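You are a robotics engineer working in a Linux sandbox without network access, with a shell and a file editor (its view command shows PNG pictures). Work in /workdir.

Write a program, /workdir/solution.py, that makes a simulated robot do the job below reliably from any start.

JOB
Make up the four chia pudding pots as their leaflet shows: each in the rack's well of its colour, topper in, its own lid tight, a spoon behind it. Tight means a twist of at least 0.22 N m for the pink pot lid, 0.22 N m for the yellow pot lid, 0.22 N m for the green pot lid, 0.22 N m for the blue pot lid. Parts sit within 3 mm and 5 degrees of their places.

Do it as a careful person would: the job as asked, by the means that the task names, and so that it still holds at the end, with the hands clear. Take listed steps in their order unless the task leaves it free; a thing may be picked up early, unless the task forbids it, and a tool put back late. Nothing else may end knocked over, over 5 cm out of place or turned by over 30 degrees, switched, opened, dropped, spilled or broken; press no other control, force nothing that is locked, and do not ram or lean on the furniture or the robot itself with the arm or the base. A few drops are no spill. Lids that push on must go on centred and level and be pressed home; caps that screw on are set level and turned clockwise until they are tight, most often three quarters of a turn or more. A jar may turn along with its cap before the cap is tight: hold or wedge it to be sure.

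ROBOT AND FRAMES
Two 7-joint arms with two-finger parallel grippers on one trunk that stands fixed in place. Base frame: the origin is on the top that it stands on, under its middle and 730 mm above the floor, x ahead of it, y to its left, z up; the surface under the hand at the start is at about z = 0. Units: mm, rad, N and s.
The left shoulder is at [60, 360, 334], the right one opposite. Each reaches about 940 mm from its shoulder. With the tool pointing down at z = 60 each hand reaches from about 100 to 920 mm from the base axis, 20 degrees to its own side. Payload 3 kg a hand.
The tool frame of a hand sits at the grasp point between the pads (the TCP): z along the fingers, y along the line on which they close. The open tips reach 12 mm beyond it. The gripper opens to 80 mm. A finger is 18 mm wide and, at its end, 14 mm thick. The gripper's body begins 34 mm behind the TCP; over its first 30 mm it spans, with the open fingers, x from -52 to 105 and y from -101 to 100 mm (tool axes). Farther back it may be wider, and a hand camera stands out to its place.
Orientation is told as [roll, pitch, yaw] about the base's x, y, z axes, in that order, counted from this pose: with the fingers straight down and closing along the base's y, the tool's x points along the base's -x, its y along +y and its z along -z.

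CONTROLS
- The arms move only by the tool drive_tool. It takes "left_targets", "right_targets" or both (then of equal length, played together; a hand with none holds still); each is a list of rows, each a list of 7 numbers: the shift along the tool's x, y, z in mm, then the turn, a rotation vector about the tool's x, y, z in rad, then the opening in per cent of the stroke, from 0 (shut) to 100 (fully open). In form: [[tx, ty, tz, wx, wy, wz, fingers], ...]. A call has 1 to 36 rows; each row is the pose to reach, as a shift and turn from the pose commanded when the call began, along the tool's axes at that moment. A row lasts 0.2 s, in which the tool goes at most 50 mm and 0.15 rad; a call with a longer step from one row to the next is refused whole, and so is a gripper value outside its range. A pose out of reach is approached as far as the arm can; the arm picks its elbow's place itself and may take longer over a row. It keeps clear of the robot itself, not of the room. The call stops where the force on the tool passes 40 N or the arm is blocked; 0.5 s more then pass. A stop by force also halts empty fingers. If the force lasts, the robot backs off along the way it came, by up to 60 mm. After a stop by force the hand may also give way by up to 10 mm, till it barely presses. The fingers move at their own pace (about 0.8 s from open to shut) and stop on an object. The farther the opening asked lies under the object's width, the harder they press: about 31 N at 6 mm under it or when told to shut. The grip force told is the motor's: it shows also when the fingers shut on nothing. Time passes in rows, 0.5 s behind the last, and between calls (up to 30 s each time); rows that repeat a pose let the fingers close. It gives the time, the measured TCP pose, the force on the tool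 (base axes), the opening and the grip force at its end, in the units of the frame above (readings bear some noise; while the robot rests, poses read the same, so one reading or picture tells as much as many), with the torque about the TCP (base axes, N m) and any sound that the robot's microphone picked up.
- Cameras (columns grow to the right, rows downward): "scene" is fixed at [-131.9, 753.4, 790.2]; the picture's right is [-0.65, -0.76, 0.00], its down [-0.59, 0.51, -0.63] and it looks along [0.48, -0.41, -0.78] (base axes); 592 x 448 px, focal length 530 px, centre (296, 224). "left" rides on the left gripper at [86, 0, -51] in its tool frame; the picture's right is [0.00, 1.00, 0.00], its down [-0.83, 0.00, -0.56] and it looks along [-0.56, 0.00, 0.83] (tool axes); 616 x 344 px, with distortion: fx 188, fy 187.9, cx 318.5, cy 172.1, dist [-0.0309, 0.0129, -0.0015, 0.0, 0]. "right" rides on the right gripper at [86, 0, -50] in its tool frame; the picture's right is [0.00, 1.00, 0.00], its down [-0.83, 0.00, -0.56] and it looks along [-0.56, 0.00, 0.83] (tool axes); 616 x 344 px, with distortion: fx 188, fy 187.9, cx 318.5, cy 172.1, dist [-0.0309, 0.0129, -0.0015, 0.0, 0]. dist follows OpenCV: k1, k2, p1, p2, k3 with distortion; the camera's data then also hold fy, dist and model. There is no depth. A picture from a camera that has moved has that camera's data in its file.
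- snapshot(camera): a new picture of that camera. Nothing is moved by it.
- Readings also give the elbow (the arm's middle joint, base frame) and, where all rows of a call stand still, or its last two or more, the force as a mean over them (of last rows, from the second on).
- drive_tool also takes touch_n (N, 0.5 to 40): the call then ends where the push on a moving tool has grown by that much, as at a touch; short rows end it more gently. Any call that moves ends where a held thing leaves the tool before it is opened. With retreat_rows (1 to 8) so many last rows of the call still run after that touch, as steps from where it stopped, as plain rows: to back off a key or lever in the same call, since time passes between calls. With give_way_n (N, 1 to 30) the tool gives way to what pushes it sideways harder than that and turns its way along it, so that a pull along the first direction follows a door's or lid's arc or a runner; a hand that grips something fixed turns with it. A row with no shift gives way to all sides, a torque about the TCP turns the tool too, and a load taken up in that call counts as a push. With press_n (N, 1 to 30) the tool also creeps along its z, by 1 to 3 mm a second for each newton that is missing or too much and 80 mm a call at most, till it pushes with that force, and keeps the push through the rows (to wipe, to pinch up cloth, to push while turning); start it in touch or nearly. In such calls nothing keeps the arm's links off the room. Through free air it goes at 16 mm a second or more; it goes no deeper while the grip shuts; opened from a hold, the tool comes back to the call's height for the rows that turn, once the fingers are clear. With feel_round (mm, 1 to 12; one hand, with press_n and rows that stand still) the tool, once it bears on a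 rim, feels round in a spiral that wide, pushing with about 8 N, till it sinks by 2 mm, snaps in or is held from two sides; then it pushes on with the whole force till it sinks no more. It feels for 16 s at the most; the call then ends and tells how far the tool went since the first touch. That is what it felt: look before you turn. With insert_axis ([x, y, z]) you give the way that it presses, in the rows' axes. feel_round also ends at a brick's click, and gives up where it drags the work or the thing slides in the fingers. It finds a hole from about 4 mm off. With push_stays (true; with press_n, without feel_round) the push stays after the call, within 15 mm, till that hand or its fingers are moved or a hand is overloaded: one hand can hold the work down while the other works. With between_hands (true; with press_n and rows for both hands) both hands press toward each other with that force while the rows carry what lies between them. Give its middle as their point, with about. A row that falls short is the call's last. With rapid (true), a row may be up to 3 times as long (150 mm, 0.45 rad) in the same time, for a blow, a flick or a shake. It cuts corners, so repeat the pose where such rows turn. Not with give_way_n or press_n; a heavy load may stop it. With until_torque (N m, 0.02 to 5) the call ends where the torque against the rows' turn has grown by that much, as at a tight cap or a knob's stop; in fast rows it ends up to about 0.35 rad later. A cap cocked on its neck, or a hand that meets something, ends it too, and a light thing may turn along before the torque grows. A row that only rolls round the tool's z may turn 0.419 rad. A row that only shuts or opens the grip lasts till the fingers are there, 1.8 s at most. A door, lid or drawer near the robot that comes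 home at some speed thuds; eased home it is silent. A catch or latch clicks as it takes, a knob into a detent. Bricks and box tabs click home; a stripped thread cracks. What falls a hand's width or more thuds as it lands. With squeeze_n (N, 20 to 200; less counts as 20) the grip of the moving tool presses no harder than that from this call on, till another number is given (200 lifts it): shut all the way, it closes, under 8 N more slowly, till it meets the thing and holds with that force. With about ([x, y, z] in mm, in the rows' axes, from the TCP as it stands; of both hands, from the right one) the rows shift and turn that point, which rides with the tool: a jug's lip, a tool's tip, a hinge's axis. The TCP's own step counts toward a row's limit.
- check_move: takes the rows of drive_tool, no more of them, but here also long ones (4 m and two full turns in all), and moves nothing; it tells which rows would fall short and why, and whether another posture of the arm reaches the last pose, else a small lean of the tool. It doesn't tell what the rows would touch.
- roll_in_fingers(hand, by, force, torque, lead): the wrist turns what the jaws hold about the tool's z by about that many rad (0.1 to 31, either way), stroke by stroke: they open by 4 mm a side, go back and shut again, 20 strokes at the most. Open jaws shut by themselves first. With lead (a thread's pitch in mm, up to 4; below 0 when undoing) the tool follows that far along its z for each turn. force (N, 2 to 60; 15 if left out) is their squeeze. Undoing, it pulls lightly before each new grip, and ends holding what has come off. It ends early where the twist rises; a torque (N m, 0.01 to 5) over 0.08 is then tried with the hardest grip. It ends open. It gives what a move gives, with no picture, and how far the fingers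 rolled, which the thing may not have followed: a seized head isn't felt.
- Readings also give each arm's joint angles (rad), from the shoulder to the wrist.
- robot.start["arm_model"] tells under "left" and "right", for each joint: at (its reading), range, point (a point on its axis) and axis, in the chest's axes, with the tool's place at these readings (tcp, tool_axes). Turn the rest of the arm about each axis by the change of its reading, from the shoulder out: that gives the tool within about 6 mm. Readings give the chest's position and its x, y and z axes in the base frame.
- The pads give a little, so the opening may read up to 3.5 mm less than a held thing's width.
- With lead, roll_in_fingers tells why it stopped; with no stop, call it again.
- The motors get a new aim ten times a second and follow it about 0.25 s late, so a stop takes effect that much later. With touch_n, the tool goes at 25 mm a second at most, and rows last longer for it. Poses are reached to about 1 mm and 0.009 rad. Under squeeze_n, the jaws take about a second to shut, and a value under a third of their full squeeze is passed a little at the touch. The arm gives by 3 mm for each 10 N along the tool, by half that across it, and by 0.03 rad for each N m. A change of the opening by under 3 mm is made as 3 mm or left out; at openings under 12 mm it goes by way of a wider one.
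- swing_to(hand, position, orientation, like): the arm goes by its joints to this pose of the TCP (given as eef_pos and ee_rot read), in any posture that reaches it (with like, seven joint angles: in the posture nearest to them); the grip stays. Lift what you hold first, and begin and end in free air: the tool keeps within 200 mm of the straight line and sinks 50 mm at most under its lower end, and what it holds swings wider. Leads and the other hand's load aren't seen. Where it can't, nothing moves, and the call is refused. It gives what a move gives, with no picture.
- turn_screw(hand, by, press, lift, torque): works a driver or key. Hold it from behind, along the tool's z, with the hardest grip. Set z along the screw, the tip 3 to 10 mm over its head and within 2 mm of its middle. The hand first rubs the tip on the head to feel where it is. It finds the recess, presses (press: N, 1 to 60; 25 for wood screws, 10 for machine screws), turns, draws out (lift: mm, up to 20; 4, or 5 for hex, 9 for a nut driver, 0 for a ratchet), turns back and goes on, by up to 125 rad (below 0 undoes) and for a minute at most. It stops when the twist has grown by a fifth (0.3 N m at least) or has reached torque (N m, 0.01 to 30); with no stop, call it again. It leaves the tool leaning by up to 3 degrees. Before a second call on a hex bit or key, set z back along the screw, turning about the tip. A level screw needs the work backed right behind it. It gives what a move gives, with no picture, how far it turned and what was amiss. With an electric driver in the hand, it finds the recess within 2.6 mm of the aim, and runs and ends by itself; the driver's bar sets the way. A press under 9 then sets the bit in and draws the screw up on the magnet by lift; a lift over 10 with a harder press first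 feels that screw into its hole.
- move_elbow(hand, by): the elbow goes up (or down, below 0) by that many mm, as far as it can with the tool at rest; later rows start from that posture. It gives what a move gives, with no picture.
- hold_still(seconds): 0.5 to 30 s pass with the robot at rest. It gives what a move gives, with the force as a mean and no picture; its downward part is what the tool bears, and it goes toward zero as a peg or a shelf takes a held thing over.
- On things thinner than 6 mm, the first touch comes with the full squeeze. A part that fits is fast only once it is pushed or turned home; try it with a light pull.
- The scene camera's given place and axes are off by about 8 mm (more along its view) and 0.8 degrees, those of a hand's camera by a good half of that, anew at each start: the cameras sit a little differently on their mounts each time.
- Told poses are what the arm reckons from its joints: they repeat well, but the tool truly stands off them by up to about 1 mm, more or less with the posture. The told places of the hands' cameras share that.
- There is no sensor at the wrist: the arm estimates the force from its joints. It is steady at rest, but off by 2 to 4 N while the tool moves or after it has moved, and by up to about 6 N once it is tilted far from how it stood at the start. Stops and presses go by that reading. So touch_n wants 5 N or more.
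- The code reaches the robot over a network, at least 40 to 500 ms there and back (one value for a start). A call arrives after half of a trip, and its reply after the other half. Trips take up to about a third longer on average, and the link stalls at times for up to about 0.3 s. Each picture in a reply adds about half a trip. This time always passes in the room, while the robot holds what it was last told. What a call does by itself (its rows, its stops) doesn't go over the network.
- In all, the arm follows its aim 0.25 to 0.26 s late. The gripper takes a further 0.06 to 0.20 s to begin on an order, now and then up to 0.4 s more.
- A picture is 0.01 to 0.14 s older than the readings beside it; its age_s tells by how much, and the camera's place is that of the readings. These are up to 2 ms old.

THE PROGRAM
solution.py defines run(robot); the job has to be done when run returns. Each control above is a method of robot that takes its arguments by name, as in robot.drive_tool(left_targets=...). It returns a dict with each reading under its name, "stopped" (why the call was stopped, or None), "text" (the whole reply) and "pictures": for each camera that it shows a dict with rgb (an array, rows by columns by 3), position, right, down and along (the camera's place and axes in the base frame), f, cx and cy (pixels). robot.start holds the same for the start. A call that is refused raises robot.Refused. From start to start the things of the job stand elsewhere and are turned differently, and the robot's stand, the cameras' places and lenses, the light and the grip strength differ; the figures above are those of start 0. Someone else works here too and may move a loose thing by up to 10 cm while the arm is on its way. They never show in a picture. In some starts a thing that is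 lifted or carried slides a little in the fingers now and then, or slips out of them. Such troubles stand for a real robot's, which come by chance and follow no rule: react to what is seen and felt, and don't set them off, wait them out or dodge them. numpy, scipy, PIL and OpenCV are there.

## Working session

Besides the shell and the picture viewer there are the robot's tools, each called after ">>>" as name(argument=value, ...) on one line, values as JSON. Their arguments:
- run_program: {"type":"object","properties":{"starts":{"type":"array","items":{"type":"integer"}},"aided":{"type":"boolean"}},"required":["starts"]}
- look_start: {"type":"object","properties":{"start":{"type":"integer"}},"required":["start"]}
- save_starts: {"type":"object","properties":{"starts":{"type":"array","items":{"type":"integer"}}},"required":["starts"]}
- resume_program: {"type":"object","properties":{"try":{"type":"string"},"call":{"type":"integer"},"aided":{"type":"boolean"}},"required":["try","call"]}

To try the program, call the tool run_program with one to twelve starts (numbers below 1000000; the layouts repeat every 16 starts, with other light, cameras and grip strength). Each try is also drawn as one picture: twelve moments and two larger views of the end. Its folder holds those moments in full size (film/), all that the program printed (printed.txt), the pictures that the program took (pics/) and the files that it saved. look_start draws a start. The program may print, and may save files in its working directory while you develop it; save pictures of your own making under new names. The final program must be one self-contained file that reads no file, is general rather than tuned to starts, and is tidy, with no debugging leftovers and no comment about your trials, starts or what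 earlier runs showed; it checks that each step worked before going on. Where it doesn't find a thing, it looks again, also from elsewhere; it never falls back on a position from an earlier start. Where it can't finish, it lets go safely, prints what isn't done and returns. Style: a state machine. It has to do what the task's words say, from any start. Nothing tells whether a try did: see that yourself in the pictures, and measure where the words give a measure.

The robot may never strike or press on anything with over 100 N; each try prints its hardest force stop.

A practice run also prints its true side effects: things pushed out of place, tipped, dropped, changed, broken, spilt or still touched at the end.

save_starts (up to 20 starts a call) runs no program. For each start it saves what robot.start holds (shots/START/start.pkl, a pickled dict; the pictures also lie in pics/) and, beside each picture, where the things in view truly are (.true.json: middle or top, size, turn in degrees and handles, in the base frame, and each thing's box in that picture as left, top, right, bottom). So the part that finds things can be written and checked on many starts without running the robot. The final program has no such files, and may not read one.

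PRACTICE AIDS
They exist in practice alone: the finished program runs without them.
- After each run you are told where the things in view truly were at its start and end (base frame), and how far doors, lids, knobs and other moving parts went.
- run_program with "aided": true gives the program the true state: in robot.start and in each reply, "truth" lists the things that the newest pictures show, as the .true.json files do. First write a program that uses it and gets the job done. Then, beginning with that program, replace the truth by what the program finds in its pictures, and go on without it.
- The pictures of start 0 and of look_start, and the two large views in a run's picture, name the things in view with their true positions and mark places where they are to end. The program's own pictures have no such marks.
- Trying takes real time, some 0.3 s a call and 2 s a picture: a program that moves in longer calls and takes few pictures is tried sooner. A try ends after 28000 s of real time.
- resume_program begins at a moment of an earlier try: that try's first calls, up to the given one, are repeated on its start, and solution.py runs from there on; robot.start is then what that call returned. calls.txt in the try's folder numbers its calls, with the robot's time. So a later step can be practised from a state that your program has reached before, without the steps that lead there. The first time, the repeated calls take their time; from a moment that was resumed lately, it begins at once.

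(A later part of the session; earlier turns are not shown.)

```bash
cd /workdir && cat src/c_sight.py src/d_shapes.py
```

```text
# ---------------------------------------------------------------------------------------------
# Pictures
# ---------------------------------------------------------------------------------------------

# Hue ranges (degrees) and least strengths of the colours, in the plane of log(R/G) and log(B/G).
HUES = {"pink": (11, 50, 0.22), "yellow": (-100, -71, 0.55), "green": (-170, -110, 0.25),
        "blue": (105, 160, 0.25), "red": (-14, 11, 0.45), "brown": (-70, -30, 0.17)}


def ramp(value, middle, width):
    return np.clip((value - middle) / width + 0.5, 0, 1)


def look_up(image, pixels):
    """The image's values at pixels (an array of any shape, by 2), interpolated."""
    flat = pixels.reshape(-1, 2).astype(np.float32)
    padded = np.zeros((len(flat) // 512 + 1, 512, 2), np.float32)
    padded.reshape(-1, 2)[:len(flat)] = flat
    values = cv2.remap(image, padded, None, cv2.INTER_LINEAR, borderMode=cv2.BORDER_REPLICATE)
    return values.reshape(-1, *image.shape[2:])[:len(flat)].reshape(pixels.shape[:-1] + image.shape[2:])


def told_pose(data):
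    return vec(*data["position"]), np.array([data["right"], data["down"], data["along"]], float).T


class Camera:
    """A hand's camera: its told seat on the tool, the error of that seat, and its colour cast."""

    def __init__(self, arm):
        self.arm = arm
        place, axes = told_pose(arm.robot.start["pictures"][arm.side])
        self.seat = arm.axes.T @ (place - arm.place), arm.axes.T @ axes
        self.error = np.zeros(6)
        self.cast = np.zeros(2)

    def snap(self):
        data = self.arm.robot.snapshot(camera=self.arm.side)["pictures"][self.arm.side]
        return Picture(self, data, self.arm.width)


class Picture:
    def __init__(self, camera, data, opening):
        self.camera, self.opening = camera, opening
        self.told_place, self.told_axes = told_pose(data)
        self.tool_axes = self.told_axes @ camera.seat[1].T
        self.tool_place = self.told_place - self.tool_axes @ camera.seat[0]
        self.focal = vec(data["f"], data.get("fy", data["f"]))
        self.centre = vec(data["cx"], data["cy"])
        self.distortion = vec(*data.get("dist", np.zeros(5)))
        self.rgb = cv2.GaussianBlur(np.asarray(data["rgb"], np.float32), (0, 0), 0.6)
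        self.renew()

    @property
    def eye(self):
        return self.told_place + self.told_axes @ self.camera.error[:3]

    def project(self, points, error=None):
        """Pixels of points; those behind the camera or far to its side land outside the picture."""
        error = self.camera.error if error is None else error
        local = (points - self.told_place - self.told_axes @ error[:3]) @ (self.told_axes @ rot_vec(error[3:]))
        depth = np.maximum(local[..., 2], np.hypot(local[..., 0], local[..., 1]) / 2.6 + 1e-6)
        x, y = local[..., 0] / depth, local[..., 1] / depth
        k1, k2, p1, p2, k3 = self.distortion
        r2 = x * x + y * y
        gain = 1 + r2 * (k1 + r2 * (k2 + r2 * k3))
        return self.centre + self.focal * np.stack([x * gain + 2 * p1 * x * y + p2 * (r2 + 2 * x * x),
                                                    y * gain + p1 * (r2 + 2 * y * y) + 2 * p2 * x * y], -1)

    def hide(self, points):
        """Leave out of account the part of the picture that a convex body covers."""
        hull = cv2.convexHull(self.project(points).round().astype(np.int32))
        cv2.fillConvexPoly(self.clear, hull, 0)
        cv2.polylines(self.clear, [hull], True, 0, 5 if self.camera.error.any() else 25)

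    def renew(self):
        """Begin afresh with the camera as it is now known, leaving out only the hand."""
        self.shades = {}
        self.clear = np.zeros(self.rgb.shape[:2], np.float32)
        self.clear[3:-24, 3:-3] = 1
        for side in (-1, 1):
            for joint in FINGER_PARTS:
                corners = np.array([(x, side * (self.opening / 2 + y), z) for x in (-12, 12) for y, z in joint])
                self.hide(self.tool_place + corners @ self.tool_axes.T)

    def sample(self, image, points):
        """An image's values at those of some points that are in view."""
        pixels = self.project(points)
        return look_up(image, pixels)[look_up(self.clear, pixels) > 0.9]

    def chroma(self):
        if "chroma" not in self.shades:
            logs = np.log(self.rgb + 4)
            self.shades["chroma"] = logs[..., [0, 2]] - logs[..., [1]] - self.camera.cast.astype(np.float32)
        return self.shades["chroma"]

    def shade(self, name):
        """A map, from 0 to 1, of how well each pixel shows a colour."""
        if name not in self.shades:
            red, blue = np.moveaxis(self.chroma(), -1, 0)
            strength = np.hypot(red, blue)
            if name == "grey":
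                shade = 1 - ramp(strength, 0.2, 0.2)
            elif name == "slate":
                shade = ramp(blue - red, -0.05, 0.4) * ramp(-strength, -0.45, 0.2)
            elif name == "light":
                shade = np.log(self.rgb.min(-1) + 4) / math.log(260)
            else:
                low, high, least = HUES[name]
                hue = np.degrees(np.arctan2(blue, red))
                shade = ramp(hue, low, 6) * ramp(-hue, -high, 6) * ramp(strength, least, 0.12)
            self.shades[name] = shade.astype(np.float32)
        return self.shades[name]

    def edges_near(self, pixels, normals, cue, reach):
        """Along each normal, the way to the edge at which the cue ends, and whether there is one."""
        step, side = 0.5, 4
        ways = np.arange(-reach - step * side, reach + step * (side + 0.5), step)
        probes = pixels[:, None] + normals[:, None] * ways[None, :, None]
        colours = look_up(self.rgb, probes)
        inner, here, outer = slice(None, -2 * side), slice(side, -side), slice(2 * side, None)
        if cue == "white":
            level = colours.min(-1)
            slope = np.maximum(-np.gradient(level, step, axis=1), 0)[:, here]
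            gate = ramp(slope / (level.max(1, keepdims=True) + 10), 0.04, 0.04)
            gate *= look_up(self.shade("grey"), probes)[:, 2:-2 * side + 2] * 0.7 + 0.3
        elif cue == "ridge":
            level = colours.min(-1)
            slope = np.maximum(level[:, here] - (level[:, inner] + level[:, outer]) / 2, 0)
            gate = ramp((level[:, here] - np.maximum(level[:, inner], level[:, outer])) / (level[:, here] + 10), 0.02, 0.08)
            gate *= look_up(self.shade("grey"), probes)[:, here] * 0.7 + 0.3
        else:
            slope = np.linalg.norm(np.gradient(colours, step, axis=1), axis=-1)[:, here]
            if cue == "any":
                gate = ramp(slope / (colours.max((1, 2))[:, None] + 10), 0.05, 0.05)
            else:
                shade = look_up(self.shade(cue), probes)
                gate = np.maximum(shade[:, inner] - shade[:, outer], 0)
        peaks = np.zeros_like(slope)
        peaks[:, 1:-1] = (slope[:, 1:-1] >= slope[:, :-2]) & (slope[:, 1:-1] > slope[:, 2:])
        merit = peaks * gate * np.sqrt(slope) * (1 - 0.5 * (ways[here] / reach) ** 2)
        rows, best = np.arange(len(pixels)), np.clip(merit.argmax(1), 1, merit.shape[1] - 2)
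        before, top, after = slope[rows, best - 1], slope[rows, best], slope[rows, best + 1]
        fine = np.clip((after - before) / (2 * (2 * top - before - after) + 1e-6), -0.5, 0.5)
        return ways[here][best] + step * fine, (merit[rows, best] > 0) & (gate[rows, best] > 0.25)


# ---------------------------------------------------------------------------------------------
# Fitting shapes to pictures
# ---------------------------------------------------------------------------------------------

@dataclass
class Edge:
    """Points of an outline, the way it runs, the side on which its cue is seen, and that cue."""
    points: np.ndarray
    along: np.ndarray
    inward: np.ndarray
    cue: str

    def where(self, keep):
        return Edge(self.points[keep], self.along[keep], self.inward[keep], self.cue)

    def moved(self, shift):
        return Edge(self.points + shift, self.along, self.inward, self.cue)


@dataclass
class Fit:
    place: np.ndarray
    axes: np.ndarray
    support: float
    count: int
    camera_error: np.ndarray

    def holds(self, support, count=20):
        return self.support >= support and self.count >= count

    @property
    def tilt(self):
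        return math.acos(np.clip(self.axes[2, 2], -1, 1))


def trace(outline, picture, place, axes, error, reach):
    """Find a shape's outline near where it is expected: points, pixels found, normals, number sought."""
    points, found, normals, sought = [np.zeros((0, 3))], [np.zeros((0, 2))], [np.zeros((0, 2))], 0
    for edge in outline(axes.T @ (picture.eye - place)):
        pixels, ahead, inside = (picture.project(place + (edge.points + shift) @ axes.T, error)
                                 for shift in (0, 0.2 * edge.along, 0.2 * edge.inward))
        normal = (ahead - pixels)[:, ::-1] * (1, -1)
        normal /= np.linalg.norm(normal, axis=1, keepdims=True) + 1e-9
        normal *= np.where((normal * (inside - pixels)).sum(1, keepdims=True) > 0, -1, 1)
        seen = look_up(picture.clear, pixels) > 0.5
        if seen.any():
            way, good = picture.edges_near(pixels[seen], normal[seen], edge.cue, reach)
            points.append(edge.points[seen][good])
            found.append((pixels[seen] + way[:, None] * normal[seen])[good])
            normals.append(normal[seen][good])
            sought += seen.sum()
    return np.vstack(points), np.vstack(found), np.vstack(normals), sought


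def fit_shape(outline, pictures, place, axes, spread, reaches=(6, 4, 2.5, 2), yaw=0.0, calibrate=False):
    """Fit a shape's pose, and on request the camera's error, to the edges in some pictures.

    spread tells how far the shape may be from the guess, in the base's axes turned by yaw: along
    x, y and z, then in its turns about these.
    """
    sigmas = np.concatenate([spread, vec(6, 6, 6, 0.012, 0.012, 0.012) * calibrate])
    free, frame = np.flatnonzero(sigmas), rot_z(yaw)

    def state(values, picture):
        change = values * sigmas
        return place + frame @ change[:3], rot_vec(frame @ change[3:6]) @ axes, picture.camera.error + change[6:]

    def misses(values):
        parts = []
        for picture, (points, found, normals, _) in zip(pictures, traces):
            at, turned, error = state(values, picture)
            parts.append(((picture.project(at + points @ turned.T, error) - found) * normals).sum(1))
        return np.concatenate(parts)

    values = np.zeros(12)
    for reach in reaches:
        traces = [trace(outline, picture, *state(values, picture), reach) for picture in pictures]
        for scale in (reach / 3, reach / 4, reach / 5):
            miss = misses(values)
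            slopes = np.array([(misses(values + 1e-3 * np.eye(12)[k]) - miss) / 1e-3 for k in free])
            weighted = slopes / (1 + (miss / scale) ** 2)
            values[free] -= np.linalg.solve(weighted @ slopes.T + np.eye(len(free)), weighted @ miss + values[free])
    close = int((np.abs(misses(values)) < 0.8).sum())
    at, turned, error = state(values, pictures[-1])
    return Fit(at, turned, close / max(sum(t[3] for t in traces), 1), close, error)


def search(shape, pictures, centre, half_size, z=0.0, count=4):
    """The poses, best first, in which a shape's template matches the pictures seen as plans."""
    cell, band, rim = 2.0, 5.0, 190.0 if len(shape.turns) > 1 else 40.0
    xs, ys = (np.arange(-half - rim, half + rim + 1, cell) + middle for half, middle in zip(half_size, centre))
    ground = np.stack([*np.meshgrid(xs, ys, indexing="ij"), np.full((len(xs), len(ys)), z)], -1)
    around = np.stack(np.meshgrid(*[np.arange(-rim, rim + 1, cell)] * 2, indexing="ij"), -1)
    plans, scores = {}, []
    for turn in shape.turns:
        score = 0
        for cue, height, outside in shape.template(*np.moveaxis(around @ rot_z(turn)[:2, :2], -1, 0)):
            if (cue, height) not in plans:
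                plans[cue, height] = mean_plan(pictures, cue, ground + height * UP)
            inner, outer = (outside < 0) & (outside > -band), (outside >= 0) & (outside < band)
            score += cv2.filter2D(plans[cue, height], -1, inner / inner.sum() - outer / outer.sum())
        scores.append(score)
    skip = int(rim / cell)
    scores, ground = np.array(scores)[:, skip:-skip, skip:-skip], ground[skip:-skip, skip:-skip]
    best = scores.max(0)
    peaks = np.argwhere((best == ndimage.maximum_filter(best, 15)) & (best > 0.01))
    peaks = sorted(map(tuple, peaks), key=lambda peak: -best[peak])[:count]
    return [(ground[i, j], rot_z(shape.turns[scores[:, i, j].argmax()])) for i, j in peaks]


def mean_plan(pictures, cue, points):
    """A cue's mean at level points over the pictures that show them, the nearer counting more."""
    total = weights = 0
    for picture in pictures:
        pixels = picture.project(points)
        weight = look_up(picture.clear, pixels) * (300 / np.linalg.norm(points - picture.eye, axis=-1)) ** 2
        total, weights = total + weight * look_up(picture.shade(cue), pixels), weights + weight
    return (total / (weights + 1e-6)).astype(np.float32)


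# ---------------------------------------------------------------------------------------------
# The things of the job. A shape's origin is the middle of its foot.
# ---------------------------------------------------------------------------------------------

COLOURS = ("pink", "yellow", "green", "blue")
TOPPING = {"pink": "strawberry", "yellow": "granola", "green": "strawberry", "blue": "granola"}

RACK_DEPTH, RACK_LENGTH, DECK_TOP, RAIL_TOP, RAIL_FRONT = 102.0, 340.0, 20.0, 40.0, 31.0
WELL_X, WELL_PITCH, WELL_RADIUS, WELL_FLOOR = -15.0, 86.0, 27.2, 5.2
HOLE_X, HOLE_RADIUS = 41.0, 4.1
POT_RADIUS, POT_HEIGHT, BAND_FOOT, BAND_TOP = 27.1, 78.0, 29.3, 51.4
TOPPER_RADIUS, TOPPER_HEIGHT, TOPPER_RIM, TOPPING_TOP = 26.0, 25.5, 25.2, 18.0
LID_RADIUS, LID_HEIGHT, LID_TOP_RADIUS, LID_WINDOW = 29.45, 27.5, 28.65, 21.65
COMB_LENGTH, COMB_FLOOR, RIDGE_X, RIDGE_TOP, RIDGE_WIDTH = 180.0, 3.5, 30.7, 20.0, 6.0
SPOON_LENGTH, HANDLE_RADIUS, BOWL_LENGTH, BOWL_WIDTH = 119.0, 3.5, 36.5, 24.0
SPOON_PITCH, SPOON_FOOT, SPOON_REST = 46.0, -43.5, 19.5


def spokes(count):
    angles = (np.arange(count) + 0.5) * math.tau / count
    return np.stack([np.cos(angles), np.sin(angles), np.zeros(count)], -1)


def circle(centre, radius, inward, cue, count=72):
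    """A level circle whose cue lies 'inside', 'outside', 'above' or 'below' it."""
    out = spokes(count)
    sides = {"inside": -out, "outside": out, "above": out * 0 + UP, "below": out * 0 - UP}
    return Edge(centre + radius * out, np.cross(UP, out), sides[inward], cue)


def segment(start, end, inward, cue, spacing=3.0):
    count = max(2, int(norm(end - start) / spacing))
    points = start + np.linspace(0.06, 0.94, count)[:, None] * (end - start)
    return Edge(points, np.tile(unit(end - start), (count, 1)), np.tile(inward, (count, 1)), cue)


def facing(edge, eye):
    """For a circle about the z axis: the cosine at which the wall under each point faces the eye."""
    sight = (eye - edge.points)[:, :2]
    out = edge.points[:, :2] / np.linalg.norm(edge.points[:, :2], axis=1, keepdims=True)
    return (sight * out).sum(1) / np.linalg.norm(sight, axis=1)


def flanks(radius, foot, top, eye, cue):
    """The two lines that bound a cylinder about the z axis, as the eye sees it."""
    away = norm(eye[:2])
    if away < radius + 0.25 * abs(eye[2] - top):
        return []
    outs = [heading(math.atan2(eye[1], eye[0]) + side * math.acos(radius / away)) for side in (-1, 1)]
    return [segment(radius * out + foot * UP, radius * out + top * UP, -out, cue, 1.5) for out in outs]


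def block_outline(front, back, half_length, top, eye, cue, sides):
    """A block's outline against the table: the foot of each side in view, else its top edge."""
    edges = []
    walls = {"f": (vec(front, -half_length, 0), vec(front, half_length, 0), vec(-1, 0, 0)),
             "b": (vec(back, -half_length, 0), vec(back, half_length, 0), vec(1, 0, 0)),
             "l": (vec(front, half_length, 0), vec(back, half_length, 0), vec(0, 1, 0)),
             "r": (vec(front, -half_length, 0), vec(back, -half_length, 0), vec(0, -1, 0))}
    for start, end, out in (walls[side] for side in sides):
        beyond = (eye - start) @ out / max(eye[2], 1)
        if beyond > 0.25:
            edges.append(segment(start, end, UP, cue, 4))
        elif beyond < -0.02:
            edges.append(segment(start + top * UP, end + top * UP, -out, cue, 4))
    return edges


def from_rectangle(x, y, depth, length):
    return np.maximum(np.abs(x) - depth / 2, np.abs(y) - length / 2)


@dataclass
class Block:
    """Room that is taken, from the table up to a top: a rectangle, grown by a radius."""
    place: np.ndarray
    top: float
    radius: float = 0.0
    half: tuple = (0.0, 0.0)
    yaw: float = 0.0

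    def distance(self, points):
        over = np.abs((points - self.place) @ rot_z(self.yaw)[:, :2]) - self.half
        beside = np.linalg.norm(np.maximum(over, 0), axis=-1) + np.minimum(over.max(-1), 0) - self.radius
        above = points[..., 2] - self.top
        return np.hypot(np.maximum(beside, 0), np.maximum(above, 0)) + np.minimum(np.maximum(beside, above), 0)


class Shape:
    """A thing with a pose.

    outline(eye) gives its edges as seen from a point in its own frame. template(x, y) gives, for
    the coarse search, (cue, height, distance outside the area that shows the cue at that height).
    """
    turns, radius = (0.0,), 0.0
    spread = vec(4, 4, 0, 0, 0, 0)

    def __init__(self, name):
        self.name, self.place, self.axes = name, np.zeros(3), np.eye(3)

    @property
    def yaw(self):
        return math.atan2(self.axes[1, 0], self.axes[0, 0])

    def point(self, local):
        return self.place + local @ self.axes.T

    def take(self, fit):
        self.place, self.axes = fit.place, fit.axes

    def matches(self, pictures, place):
        """Whether what has this shape's outline at a place is also of its kind."""
        return True


class Part(Shape):
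    """A thing to be put in place.

    It reads a width between the pads and is held with the fingertips so far over its foot. On the
    way down its foot is guided from the height of entry on, and comes to rest at that of its seat.
    """
    height = width = tips = entry = seat = 0.0
    tolerance = 2.5
    play = vec(3, 1.5, 3, 0, 0.04, 0)

    def __init__(self, name, kind):
        super().__init__(name)
        self.kind = kind

    def body(self):
        """Points on its surface, in its own frame."""
        return np.vstack([self.radius * spokes(20) + z * UP for z in (0, self.height / 2, self.height)])

    def blocks(self):
        return [Block(self.place, self.place[2] + self.height, self.radius)]


class Pot(Part):
    radius, height, width = POT_RADIUS, POT_HEIGHT, 53.5
    tips, entry, seat = 50.0, DECK_TOP, 6.0

    def outline(self, eye):
        arcs = [circle(BAND_FOOT * UP, POT_RADIUS, "above", self.kind, 96),
                circle(BAND_TOP * UP, POT_RADIUS, "below", self.kind, 96)]
        return [arc.where(facing(arc, eye) > 0.25) for arc in arcs]

    def template(self, x, y):
        outside = np.hypot(x, y) - POT_RADIUS
        return [(self.kind, BAND_FOOT, outside), (self.kind, BAND_TOP, -outside)]


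class Topper(Part):
    radius, height, width = TOPPER_RADIUS, TOPPER_HEIGHT, 50.5
    tips, entry, seat = 14.0, 84.0, 71.3

    def outline(self, eye):
        return [circle(TOPPER_HEIGHT * UP, TOPPER_RIM, "inside", "ridge")]

    def matches(self, pictures, place):
        points = place + np.vstack([radius * spokes(12) for radius in (5, 10)]) + TOPPING_TOP * UP
        red, brown = (np.concatenate([p.sample(p.shade(cue), points) for p in pictures]) for cue in ("red", "brown"))
        return len(red) > 0 and (red if self.kind == "strawberry" else brown).mean() > 0.5

    def template(self, x, y):
        return [("light", TOPPER_HEIGHT, np.abs(np.hypot(x, y) - TOPPER_RIM) - 2)]


class Lid(Part):
    radius, height, width = LID_RADIUS, LID_HEIGHT, 58.4
    tips, entry, seat, tolerance = 6.0, 97.0, 77.0, 4.0

    def outline(self, eye):
        foot = circle(0 * UP, LID_RADIUS, "above", self.kind)
        top = circle(LID_HEIGHT * UP, LID_TOP_RADIUS, "inside", self.kind)
        return [foot.where(facing(foot, eye) > 0.15), top.where(facing(top, eye) < -0.1),
                circle(LID_HEIGHT * UP, LID_WINDOW, "outside", self.kind, 48),
                *flanks(LID_RADIUS, 0, LID_HEIGHT - 2, eye, self.kind)]

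    def template(self, x, y):
        r = np.hypot(x, y)
        return [(self.kind, 0.0, r - LID_RADIUS), (self.kind, LID_HEIGHT, r - LID_TOP_RADIUS),
                (self.kind, LID_HEIGHT, LID_WINDOW - r)]


class Spoon(Part):
    """Its z runs from the handle's end to the bowl, and its hollow faces its -x."""
    radius, height, width = BOWL_WIDTH / 2, SPOON_LENGTH, 6.9
    entry, seat, tolerance = RAIL_TOP, 29.0, 4.0
    spread, play = vec(2, 2, 0, 0, 0, 0), vec(0.2, 1.5, 2, 0.02, 0, 0)

    def __init__(self, slot):
        super().__init__("spoon", "spoon")
        self.slot = slot

    def stand(self, foot, axes):
        self.slot, self.place, self.axes = None, foot, rot_z(math.atan2(axes[1, 0], axes[0, 0]))

    def outline(self, eye):
        bowl = spokes(40)
        out = np.stack([0 * bowl[:, 0], bowl[:, 1], bowl[:, 0]], -1)
        size = vec(0, BOWL_WIDTH, BOWL_LENGTH) / 2
        rim = Edge((SPOON_LENGTH - size[2]) * UP + out * size, np.cross(vec(1, 0, 0), out) * size / 15, -out, "any")
        end = circle(0 * UP, HANDLE_RADIUS, "above", "any", 24)
        return [*flanks(HANDLE_RADIUS, 2, SPOON_LENGTH - BOWL_LENGTH - 4, eye, "any"), rim.where(bowl[:, 0] > -0.8),
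                end.where(facing(end, eye) * np.sign(eye[2]) > 0.6)]

    def body(self):
        return np.array([(0, y, z) for z in np.linspace(0, SPOON_LENGTH, 13) for y in (-4, 4)])

    def blocks(self):
        return [Block(point, point[2] + 4, self.radius if z > SPOON_LENGTH - BOWL_LENGTH else HANDLE_RADIUS)
                for z in np.linspace(4, SPOON_LENGTH - 8, 8) for point in [self.point(z * UP)]]


class Rack(Shape):
    """Its x points from the wells to the spoons' rail, its y to the pink end."""
    turns = np.radians(np.arange(-30, 31, 3))
    spread = vec(8, 8, 0, 0, 0, 0.03)

    def __init__(self):
        super().__init__("rack")
        self.contents = {colour: [] for colour in COLOURS}

    @staticmethod
    def well(colour):
        return vec(WELL_X, WELL_PITCH * (1.5 - COLOURS.index(colour)), WELL_FLOOR)

    def hole(self, colour):
        return vec(HOLE_X, self.well(colour)[1], RAIL_TOP)

    def seat(self, part, colour):
        """Where a part's foot comes to rest, in the rack's frame."""
        return at_height(self.hole(colour) if isinstance(part, Spoon) else self.well(colour), part.seat)

    def take(self, fit):
        inside = [(part, self.axes.T @ (part.place - self.place), self.axes.T @ part.axes)
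                  for parts in self.contents.values() for part in parts]
        self.place, self.axes = at_height(fit.place, 0), fit.axes
        for part, place, axes in inside:
            part.place, part.axes = self.point(place), self.axes @ axes

    def outline_round(self, focus, radius):
        """The outline function of a part of the rack only."""
        def outline(eye):
            return [edge.where(np.linalg.norm((edge.points - focus)[:, :2], axis=1) < radius)
                    for edge in self.outline(eye)]
        return outline

    def outline(self, eye):
        edges = block_outline(-RACK_DEPTH / 2, RAIL_FRONT, RACK_LENGTH / 2, DECK_TOP, eye, "white", "flr")
        edges += block_outline(RAIL_FRONT, RACK_DEPTH / 2, RACK_LENGTH / 2, RAIL_TOP, eye, "white", "blr")
        edges += [circle(self.hole(colour), HOLE_RADIUS, "outside", "white", 16) for colour in COLOURS]
        for colour in (c for c in COLOURS if not self.contents[c]):
            middle = self.well(colour)
            for z, other in ((DECK_TOP, WELL_FLOOR), (WELL_FLOOR, DECK_TOP)):
                ring = circle(at_height(middle, z), WELL_RADIUS, "inside", colour, 48)
                passing = ring.points + (eye - ring.points) * (other - z) / (eye[2] - z)
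                edges.append(ring.where(np.linalg.norm((passing - middle)[:, :2], axis=1) < WELL_RADIUS - 1.5))
        for colour, parts in self.contents.items():
            for part in parts[:2 if len(parts) == 2 else 1]:
                seat = self.seat(part, colour)
                edges += [edge.moved(seat) for edge in part.outline(eye - seat)]
        return edges

    def template(self, x, y):
        parts = [("grey", DECK_TOP, from_rectangle(x, y, RACK_DEPTH, RACK_LENGTH))]
        for colour in COLOURS:
            z = WELL_FLOOR + BAND_FOOT if self.contents[colour] else (WELL_FLOOR + DECK_TOP) / 2
            parts.append((colour, z, np.hypot(x - WELL_X, y - self.well(colour)[1]) - WELL_RADIUS + 2))
        return parts

    def blocks(self):
        rail = (RACK_DEPTH / 2 - RAIL_FRONT) / 2
        return [Block(self.place, DECK_TOP, 0, (RACK_DEPTH / 2, RACK_LENGTH / 2), self.yaw),
                Block(self.point(vec(RAIL_FRONT + rail, 0, 0)), RAIL_TOP, 0, (rail, RACK_LENGTH / 2), self.yaw)]


class Comb(Shape):
    """The spoons lie across its two ridges, their bowls toward its x."""
    turns = np.radians(np.arange(-45, 46, 3))
    spread = vec(6, 6, 0, 0, 0, 0.05)

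    def __init__(self):
        super().__init__("spoon comb")

    @staticmethod
    def from_handles(y):
        return np.abs(np.abs(np.abs(y) - SPOON_PITCH) - SPOON_PITCH / 2) - HANDLE_RADIUS

    def outline(self, eye):
        edges = block_outline(RIDGE_WIDTH - RIDGE_X, RIDGE_X - RIDGE_WIDTH, COMB_LENGTH / 2, COMB_FLOOR, eye, "slate", "lr")
        for middle in (-RIDGE_X, RIDGE_X):
            for side in (-1, 1):
                x = middle + side * RIDGE_WIDTH / 2
                edge = segment(vec(x, -COMB_LENGTH / 2, RIDGE_TOP), vec(x, COMB_LENGTH / 2, RIDGE_TOP), vec(-side, 0, 0), "white")
                edges.append(edge.where(self.from_handles(edge.points[:, 1]) > 5))
        return edges

    def template(self, x, y):
        return [("slate", RIDGE_TOP / 2, from_rectangle(x, y, 2 * RIDGE_X + RIDGE_WIDTH, COMB_LENGTH)),
                ("brown", SPOON_REST, np.where(np.abs(x) < RIDGE_X, self.from_handles(y), np.inf))]

    def slot(self, index):
        """The pose of a spoon that lies in one of the four slots."""
        return self.point(vec(SPOON_FOOT, SPOON_PITCH * (1.5 - index), SPOON_REST)), self.axes @ rot_y(math.pi / 2)

    def blocks(self):
        return [Block(self.point(vec(side * RIDGE_X, 0, 0)), RIDGE_TOP, 0,
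                      (RIDGE_WIDTH / 2, COMB_LENGTH / 2), self.yaw) for side in (-1, 1)]
```

```bash
cd /workdir && cat src/e_room.py
```

```text
# ---------------------------------------------------------------------------------------------
# The room, and poses of the hand in it
# ---------------------------------------------------------------------------------------------

VOXEL, VOXEL_ORIGIN, VOXEL_COUNTS = 10.0, vec(-100, -600, 5), (95, 150, 40)
CLUTTER_TOP = 180.0
YAWS = np.radians(np.arange(0, 360, 10))
LEANS = np.radians([0, 8, 16, 24, 32, 40, 48])
HEIGHTS = (130, 160, 190, 220, 250, 280)
LIFT, HOVER, ABOVE = 30.0, 65.0, 45.0
SPOON_LEAN, SPOON_GRIP = rad(36), 57.5


def box_points(*spans):
    """Points on the faces of a box, given by its spans along x, y and z."""
    ticks = [np.linspace(low, high, math.ceil((high - low) / 13) + 1) for low, high in spans]
    grid = np.stack(np.meshgrid(*ticks, indexing="ij"), -1)
    on_face = np.ones(grid.shape[:3], bool)
    on_face[1:-1, 1:-1, 1:-1] = False
    return grid[on_face]


HAND_BODY = np.vstack([box_points((-20, 20), (-101, 101), (-108, -35)), box_points((-52, -30), (-17, 17), (-82, -46)),
                       box_points((75, 113), (-15, 15), (-83, -50)), box_points((20, 75), (-12, 12), (-100, -72)),
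                       *(46 * spokes(16) + z * UP for z in range(-240, -114, 25))])
FINGER = np.array([(x, y, z) for x in (-10, 0, 10) for joint in FINGER_PARTS for y, z in joint + ((22, -14),)])


def hand_points(opening):
    finger = FINGER + (0, opening / 2, 0)
    return np.vstack([HAND_BODY, finger, finger * (1, -1, 1)])


def tip_drop(lean):
    """How far the lowest corner of a fingertip lies under the TCP."""
    return 12 * math.cos(lean) + 9 * abs(math.sin(lean))


class Room:
    """What stands on the table: the robot's own bases, the things of the job, and other clutter."""

    def __init__(self, arms):
        self.rack, self.comb, self.parts = Rack(), Comb(), []
        self.bases = [Block(np.zeros(3), 1000, 60)]
        for arm in arms:
            self.bases += [Block(at_height(arm.shoulder, 0), top, radius) for top, radius in ((100, 75), (400, 60))]
        self.clutter = np.full(VOXEL_COUNTS, 100.0)

    def blocks(self, ignore=()):
        shapes = (shape for shape in (self.rack, self.comb, *self.parts) if shape not in ignore)
        return self.bases + [block for shape in shapes for block in shape.blocks()]

    def carve(self, pictures):
        """Take as clutter all room that no picture sees through to the bare table."""
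        voxels = VOXEL_ORIGIN + VOXEL * np.moveaxis(np.indices(VOXEL_COUNTS), 0, -1)
        low = voxels[:, :, :int(CLUTTER_TOP / VOXEL)]
        free = np.zeros(low.shape[:3], bool)
        for picture in pictures:
            table = cv2.erode(picture.shade("brown") * picture.clear, np.ones((2, 2)))
            free |= look_up(table, picture.project(low)) > 0.5
        taken = np.zeros(VOXEL_COUNTS, bool)
        taken[:, :, :low.shape[2]] = np.logical_and.accumulate(~free, axis=2)
        for block in self.blocks():
            taken[block.distance(voxels[:, :, 0]) < 25] = False
        self.clutter = VOXEL * (ndimage.distance_transform_edt(~taken) - 0.5)

    def from_clutter(self, points):
        cells = np.moveaxis((points - VOXEL_ORIGIN) / VOXEL, -1, 0)
        return ndimage.map_coordinates(self.clutter, cells, order=1, mode="nearest")

    def clearance(self, points, ignore=()):
        """The least distance from some points to what is known to stand about."""
        points = points.reshape(-1, 3)
        middle = points.mean(0)
        extent = np.linalg.norm(points - middle, axis=1).max()
        near = [block for block in self.blocks(ignore) if block.distance(middle) < extent + 30]
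        return min([30.0, points[:, 2].min() + 8] + [block.distance(points).min() for block in near])

    def cost(self, arm, places, axes, opening, ignore=(), least_margin=2):
        """How awkward it is for a hand to pass through some places in one orientation."""
        margin = min(arm.margin(place, axes) for place in places)
        if margin < least_margin:
            return math.inf
        cloud = np.array(places)[:, None] + hand_points(opening) @ axes.T
        free = self.clearance(cloud, ignore)
        if free < 1.5:
            return math.inf
        crowding = np.maximum(12 - self.from_clutter(cloud), 0)
        return (0.2 * max(0.0, 30 - margin) + 0.25 * max(0.0, 14 - free) ** 2
                + 0.5 * crowding.max() + 2 * math.sqrt(crowding.sum() / 12))

    def route(self, arm, point, yaw, lean, load=None):
        """Poses that bring a hand, and points that it carries, over all that stands in the way."""
        body = hand_points(arm.opening)[::2]
        if load is not None:
            body = np.vstack([body, load.points()])
        ignore = [] if load is None else [load.part]
        for height in HEIGHTS:
            up, across, down = arm.arc(point, yaw, lean, height)
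            clouds = [place + body @ axes.T for place, axes in across]
            things = [block for block in self.blocks(ignore) if block.top < HEIGHTS[-1]]
            if all(self.from_clutter(cloud).min() > 12 and min(b.distance(cloud).min() for b in things) > 20
                   for cloud in clouds):
                break
        return up + across + down


@dataclass
class Load:
    """A part in a hand, and its pose in the tool's axes."""
    part: Part
    place: np.ndarray
    axes: np.ndarray

    @classmethod
    def of(cls, part, tool_place, tool_axes):
        return cls(part, tool_axes.T @ (part.place - tool_place), tool_axes.T @ part.axes)

    @property
    def lean(self):
        """The hand's lean at which the part is upright."""
        return math.atan2(self.axes[0, 2], -self.axes[2, 2])

    def points(self):
        return self.place + self.part.body() @ self.axes.T

    def tool_pose(self, foot, yaw):
        axes = attitude(yaw, self.lean)
        return foot - axes @ self.place, axes


@dataclass
class Grip:
    """A way to take a part."""
    cost: float
    arm: Arm
    part: Part
    yaw: float
    lean: float

    @property
    def axes(self):
        return attitude(self.yaw, self.lean)

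    @property
    def opening(self):
        return min(self.part.width + 19, FULL_OPENING)

    def places(self):
        """The TCP's places on the way in: where it hovers, over the part, and round it."""
        if isinstance(self.part, Spoon):
            point = self.part.point(SPOON_GRIP * UP) + 1.2 * UP
        else:
            point = self.part.place + (self.part.tips + tip_drop(self.lean)) * UP
        return [point + LIFT * UP - HOVER * self.axes[:, 2], point + LIFT * UP, point]

    def lookout(self):
        """Where the hand waits to look: a leaning camera sees a pot's band only from the side."""
        aside = 80 if isinstance(self.part, Pot) and self.lean > 0 else 0
        return self.places()[0] + aside * self.axes[:, 1]


def seat_yaws(room, arm, load, colour):
    """The costs of the yaws at which a load can be lowered to its seat in the rack, least first."""
    part, options = load.part, []
    seat = room.rack.point(room.rack.seat(part, colour))
    ignore = [part] + ([] if isinstance(part, Spoon) else room.rack.contents[colour])
    for yaw in YAWS:
        point, axes = load.tool_pose(seat, yaw)
        places = [point + up * UP for up in (0, 20, part.entry - part.seat + ABOVE)]
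        options.append((room.cost(arm, places, axes, part.width + 12, ignore) + abs(arm.swivel(point, yaw)), yaw))
    return sorted(option for option in options if option[0] < math.inf)


def grips_for(room, arms, part, colour):
    """The grips by which a part can be taken and then put in its place, best first."""
    leans, yaws, ignore, grips = LEANS, YAWS, [part], []
    if isinstance(part, Spoon):
        leans, yaws, ignore = [SPOON_LEAN], [math.atan2(part.axes[1, 2], part.axes[0, 2])], [part, room.comb]
    for lean, arm in ((lean, arm) for lean in leans for arm in arms):
        if len(grips) > 3 and 20 * lean > grips[3].cost:
            break
        takes = [Grip(20 * lean, arm, part, yaw, lean) for yaw in yaws]
        for grip in takes:
            grip.cost += room.cost(arm, [grip.lookout(), *grip.places()], grip.axes, grip.opening, ignore)
            grip.cost += abs(arm.swivel(part.place, grip.yaw))
        takes = sorted((grip for grip in takes if grip.cost < math.inf), key=lambda grip: grip.cost)[:12:3]
        seats = takes and seat_yaws(room, arm, Load.of(part, takes[0].places()[-1], takes[0].axes), colour)
        for grip in takes if seats else []:
            grip.cost += seats[0][0]
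            grips.append(grip)
        grips.sort(key=lambda grip: grip.cost)
    return grips


@dataclass
class Sweep:
    """The yaws, from first down to last, through which a hand can turn about a point's vertical."""
    arm: Arm
    lean: float
    first: float
    last: float

    @property
    def span(self):
        return self.first - self.last


def sweeps_for(room, arms, foot, tips, opening, ignore, leans):
    """All free sweeps of fingers whose tips are at some height over a place."""
    sweeps = []
    for lean, arm in ((lean, arm) for lean in leans for arm in arms):
        point = foot + (tips + tip_drop(lean)) * UP
        yaws = arm.bearing(point) + arm.outward * np.arange(*ROLL_RANGE, rad(5))
        places = [point + up * UP for up in (-6, 10, 40)]
        free = [room.cost(arm, places, attitude(yaw, lean), opening, ignore, 6) < 40 for yaw in yaws]
        runs, _ = ndimage.label(free)
        sweeps += [Sweep(arm, lean, yaws[run].max(), yaws[run].min()) for run in ndimage.find_objects(runs)]
    return sweeps
```

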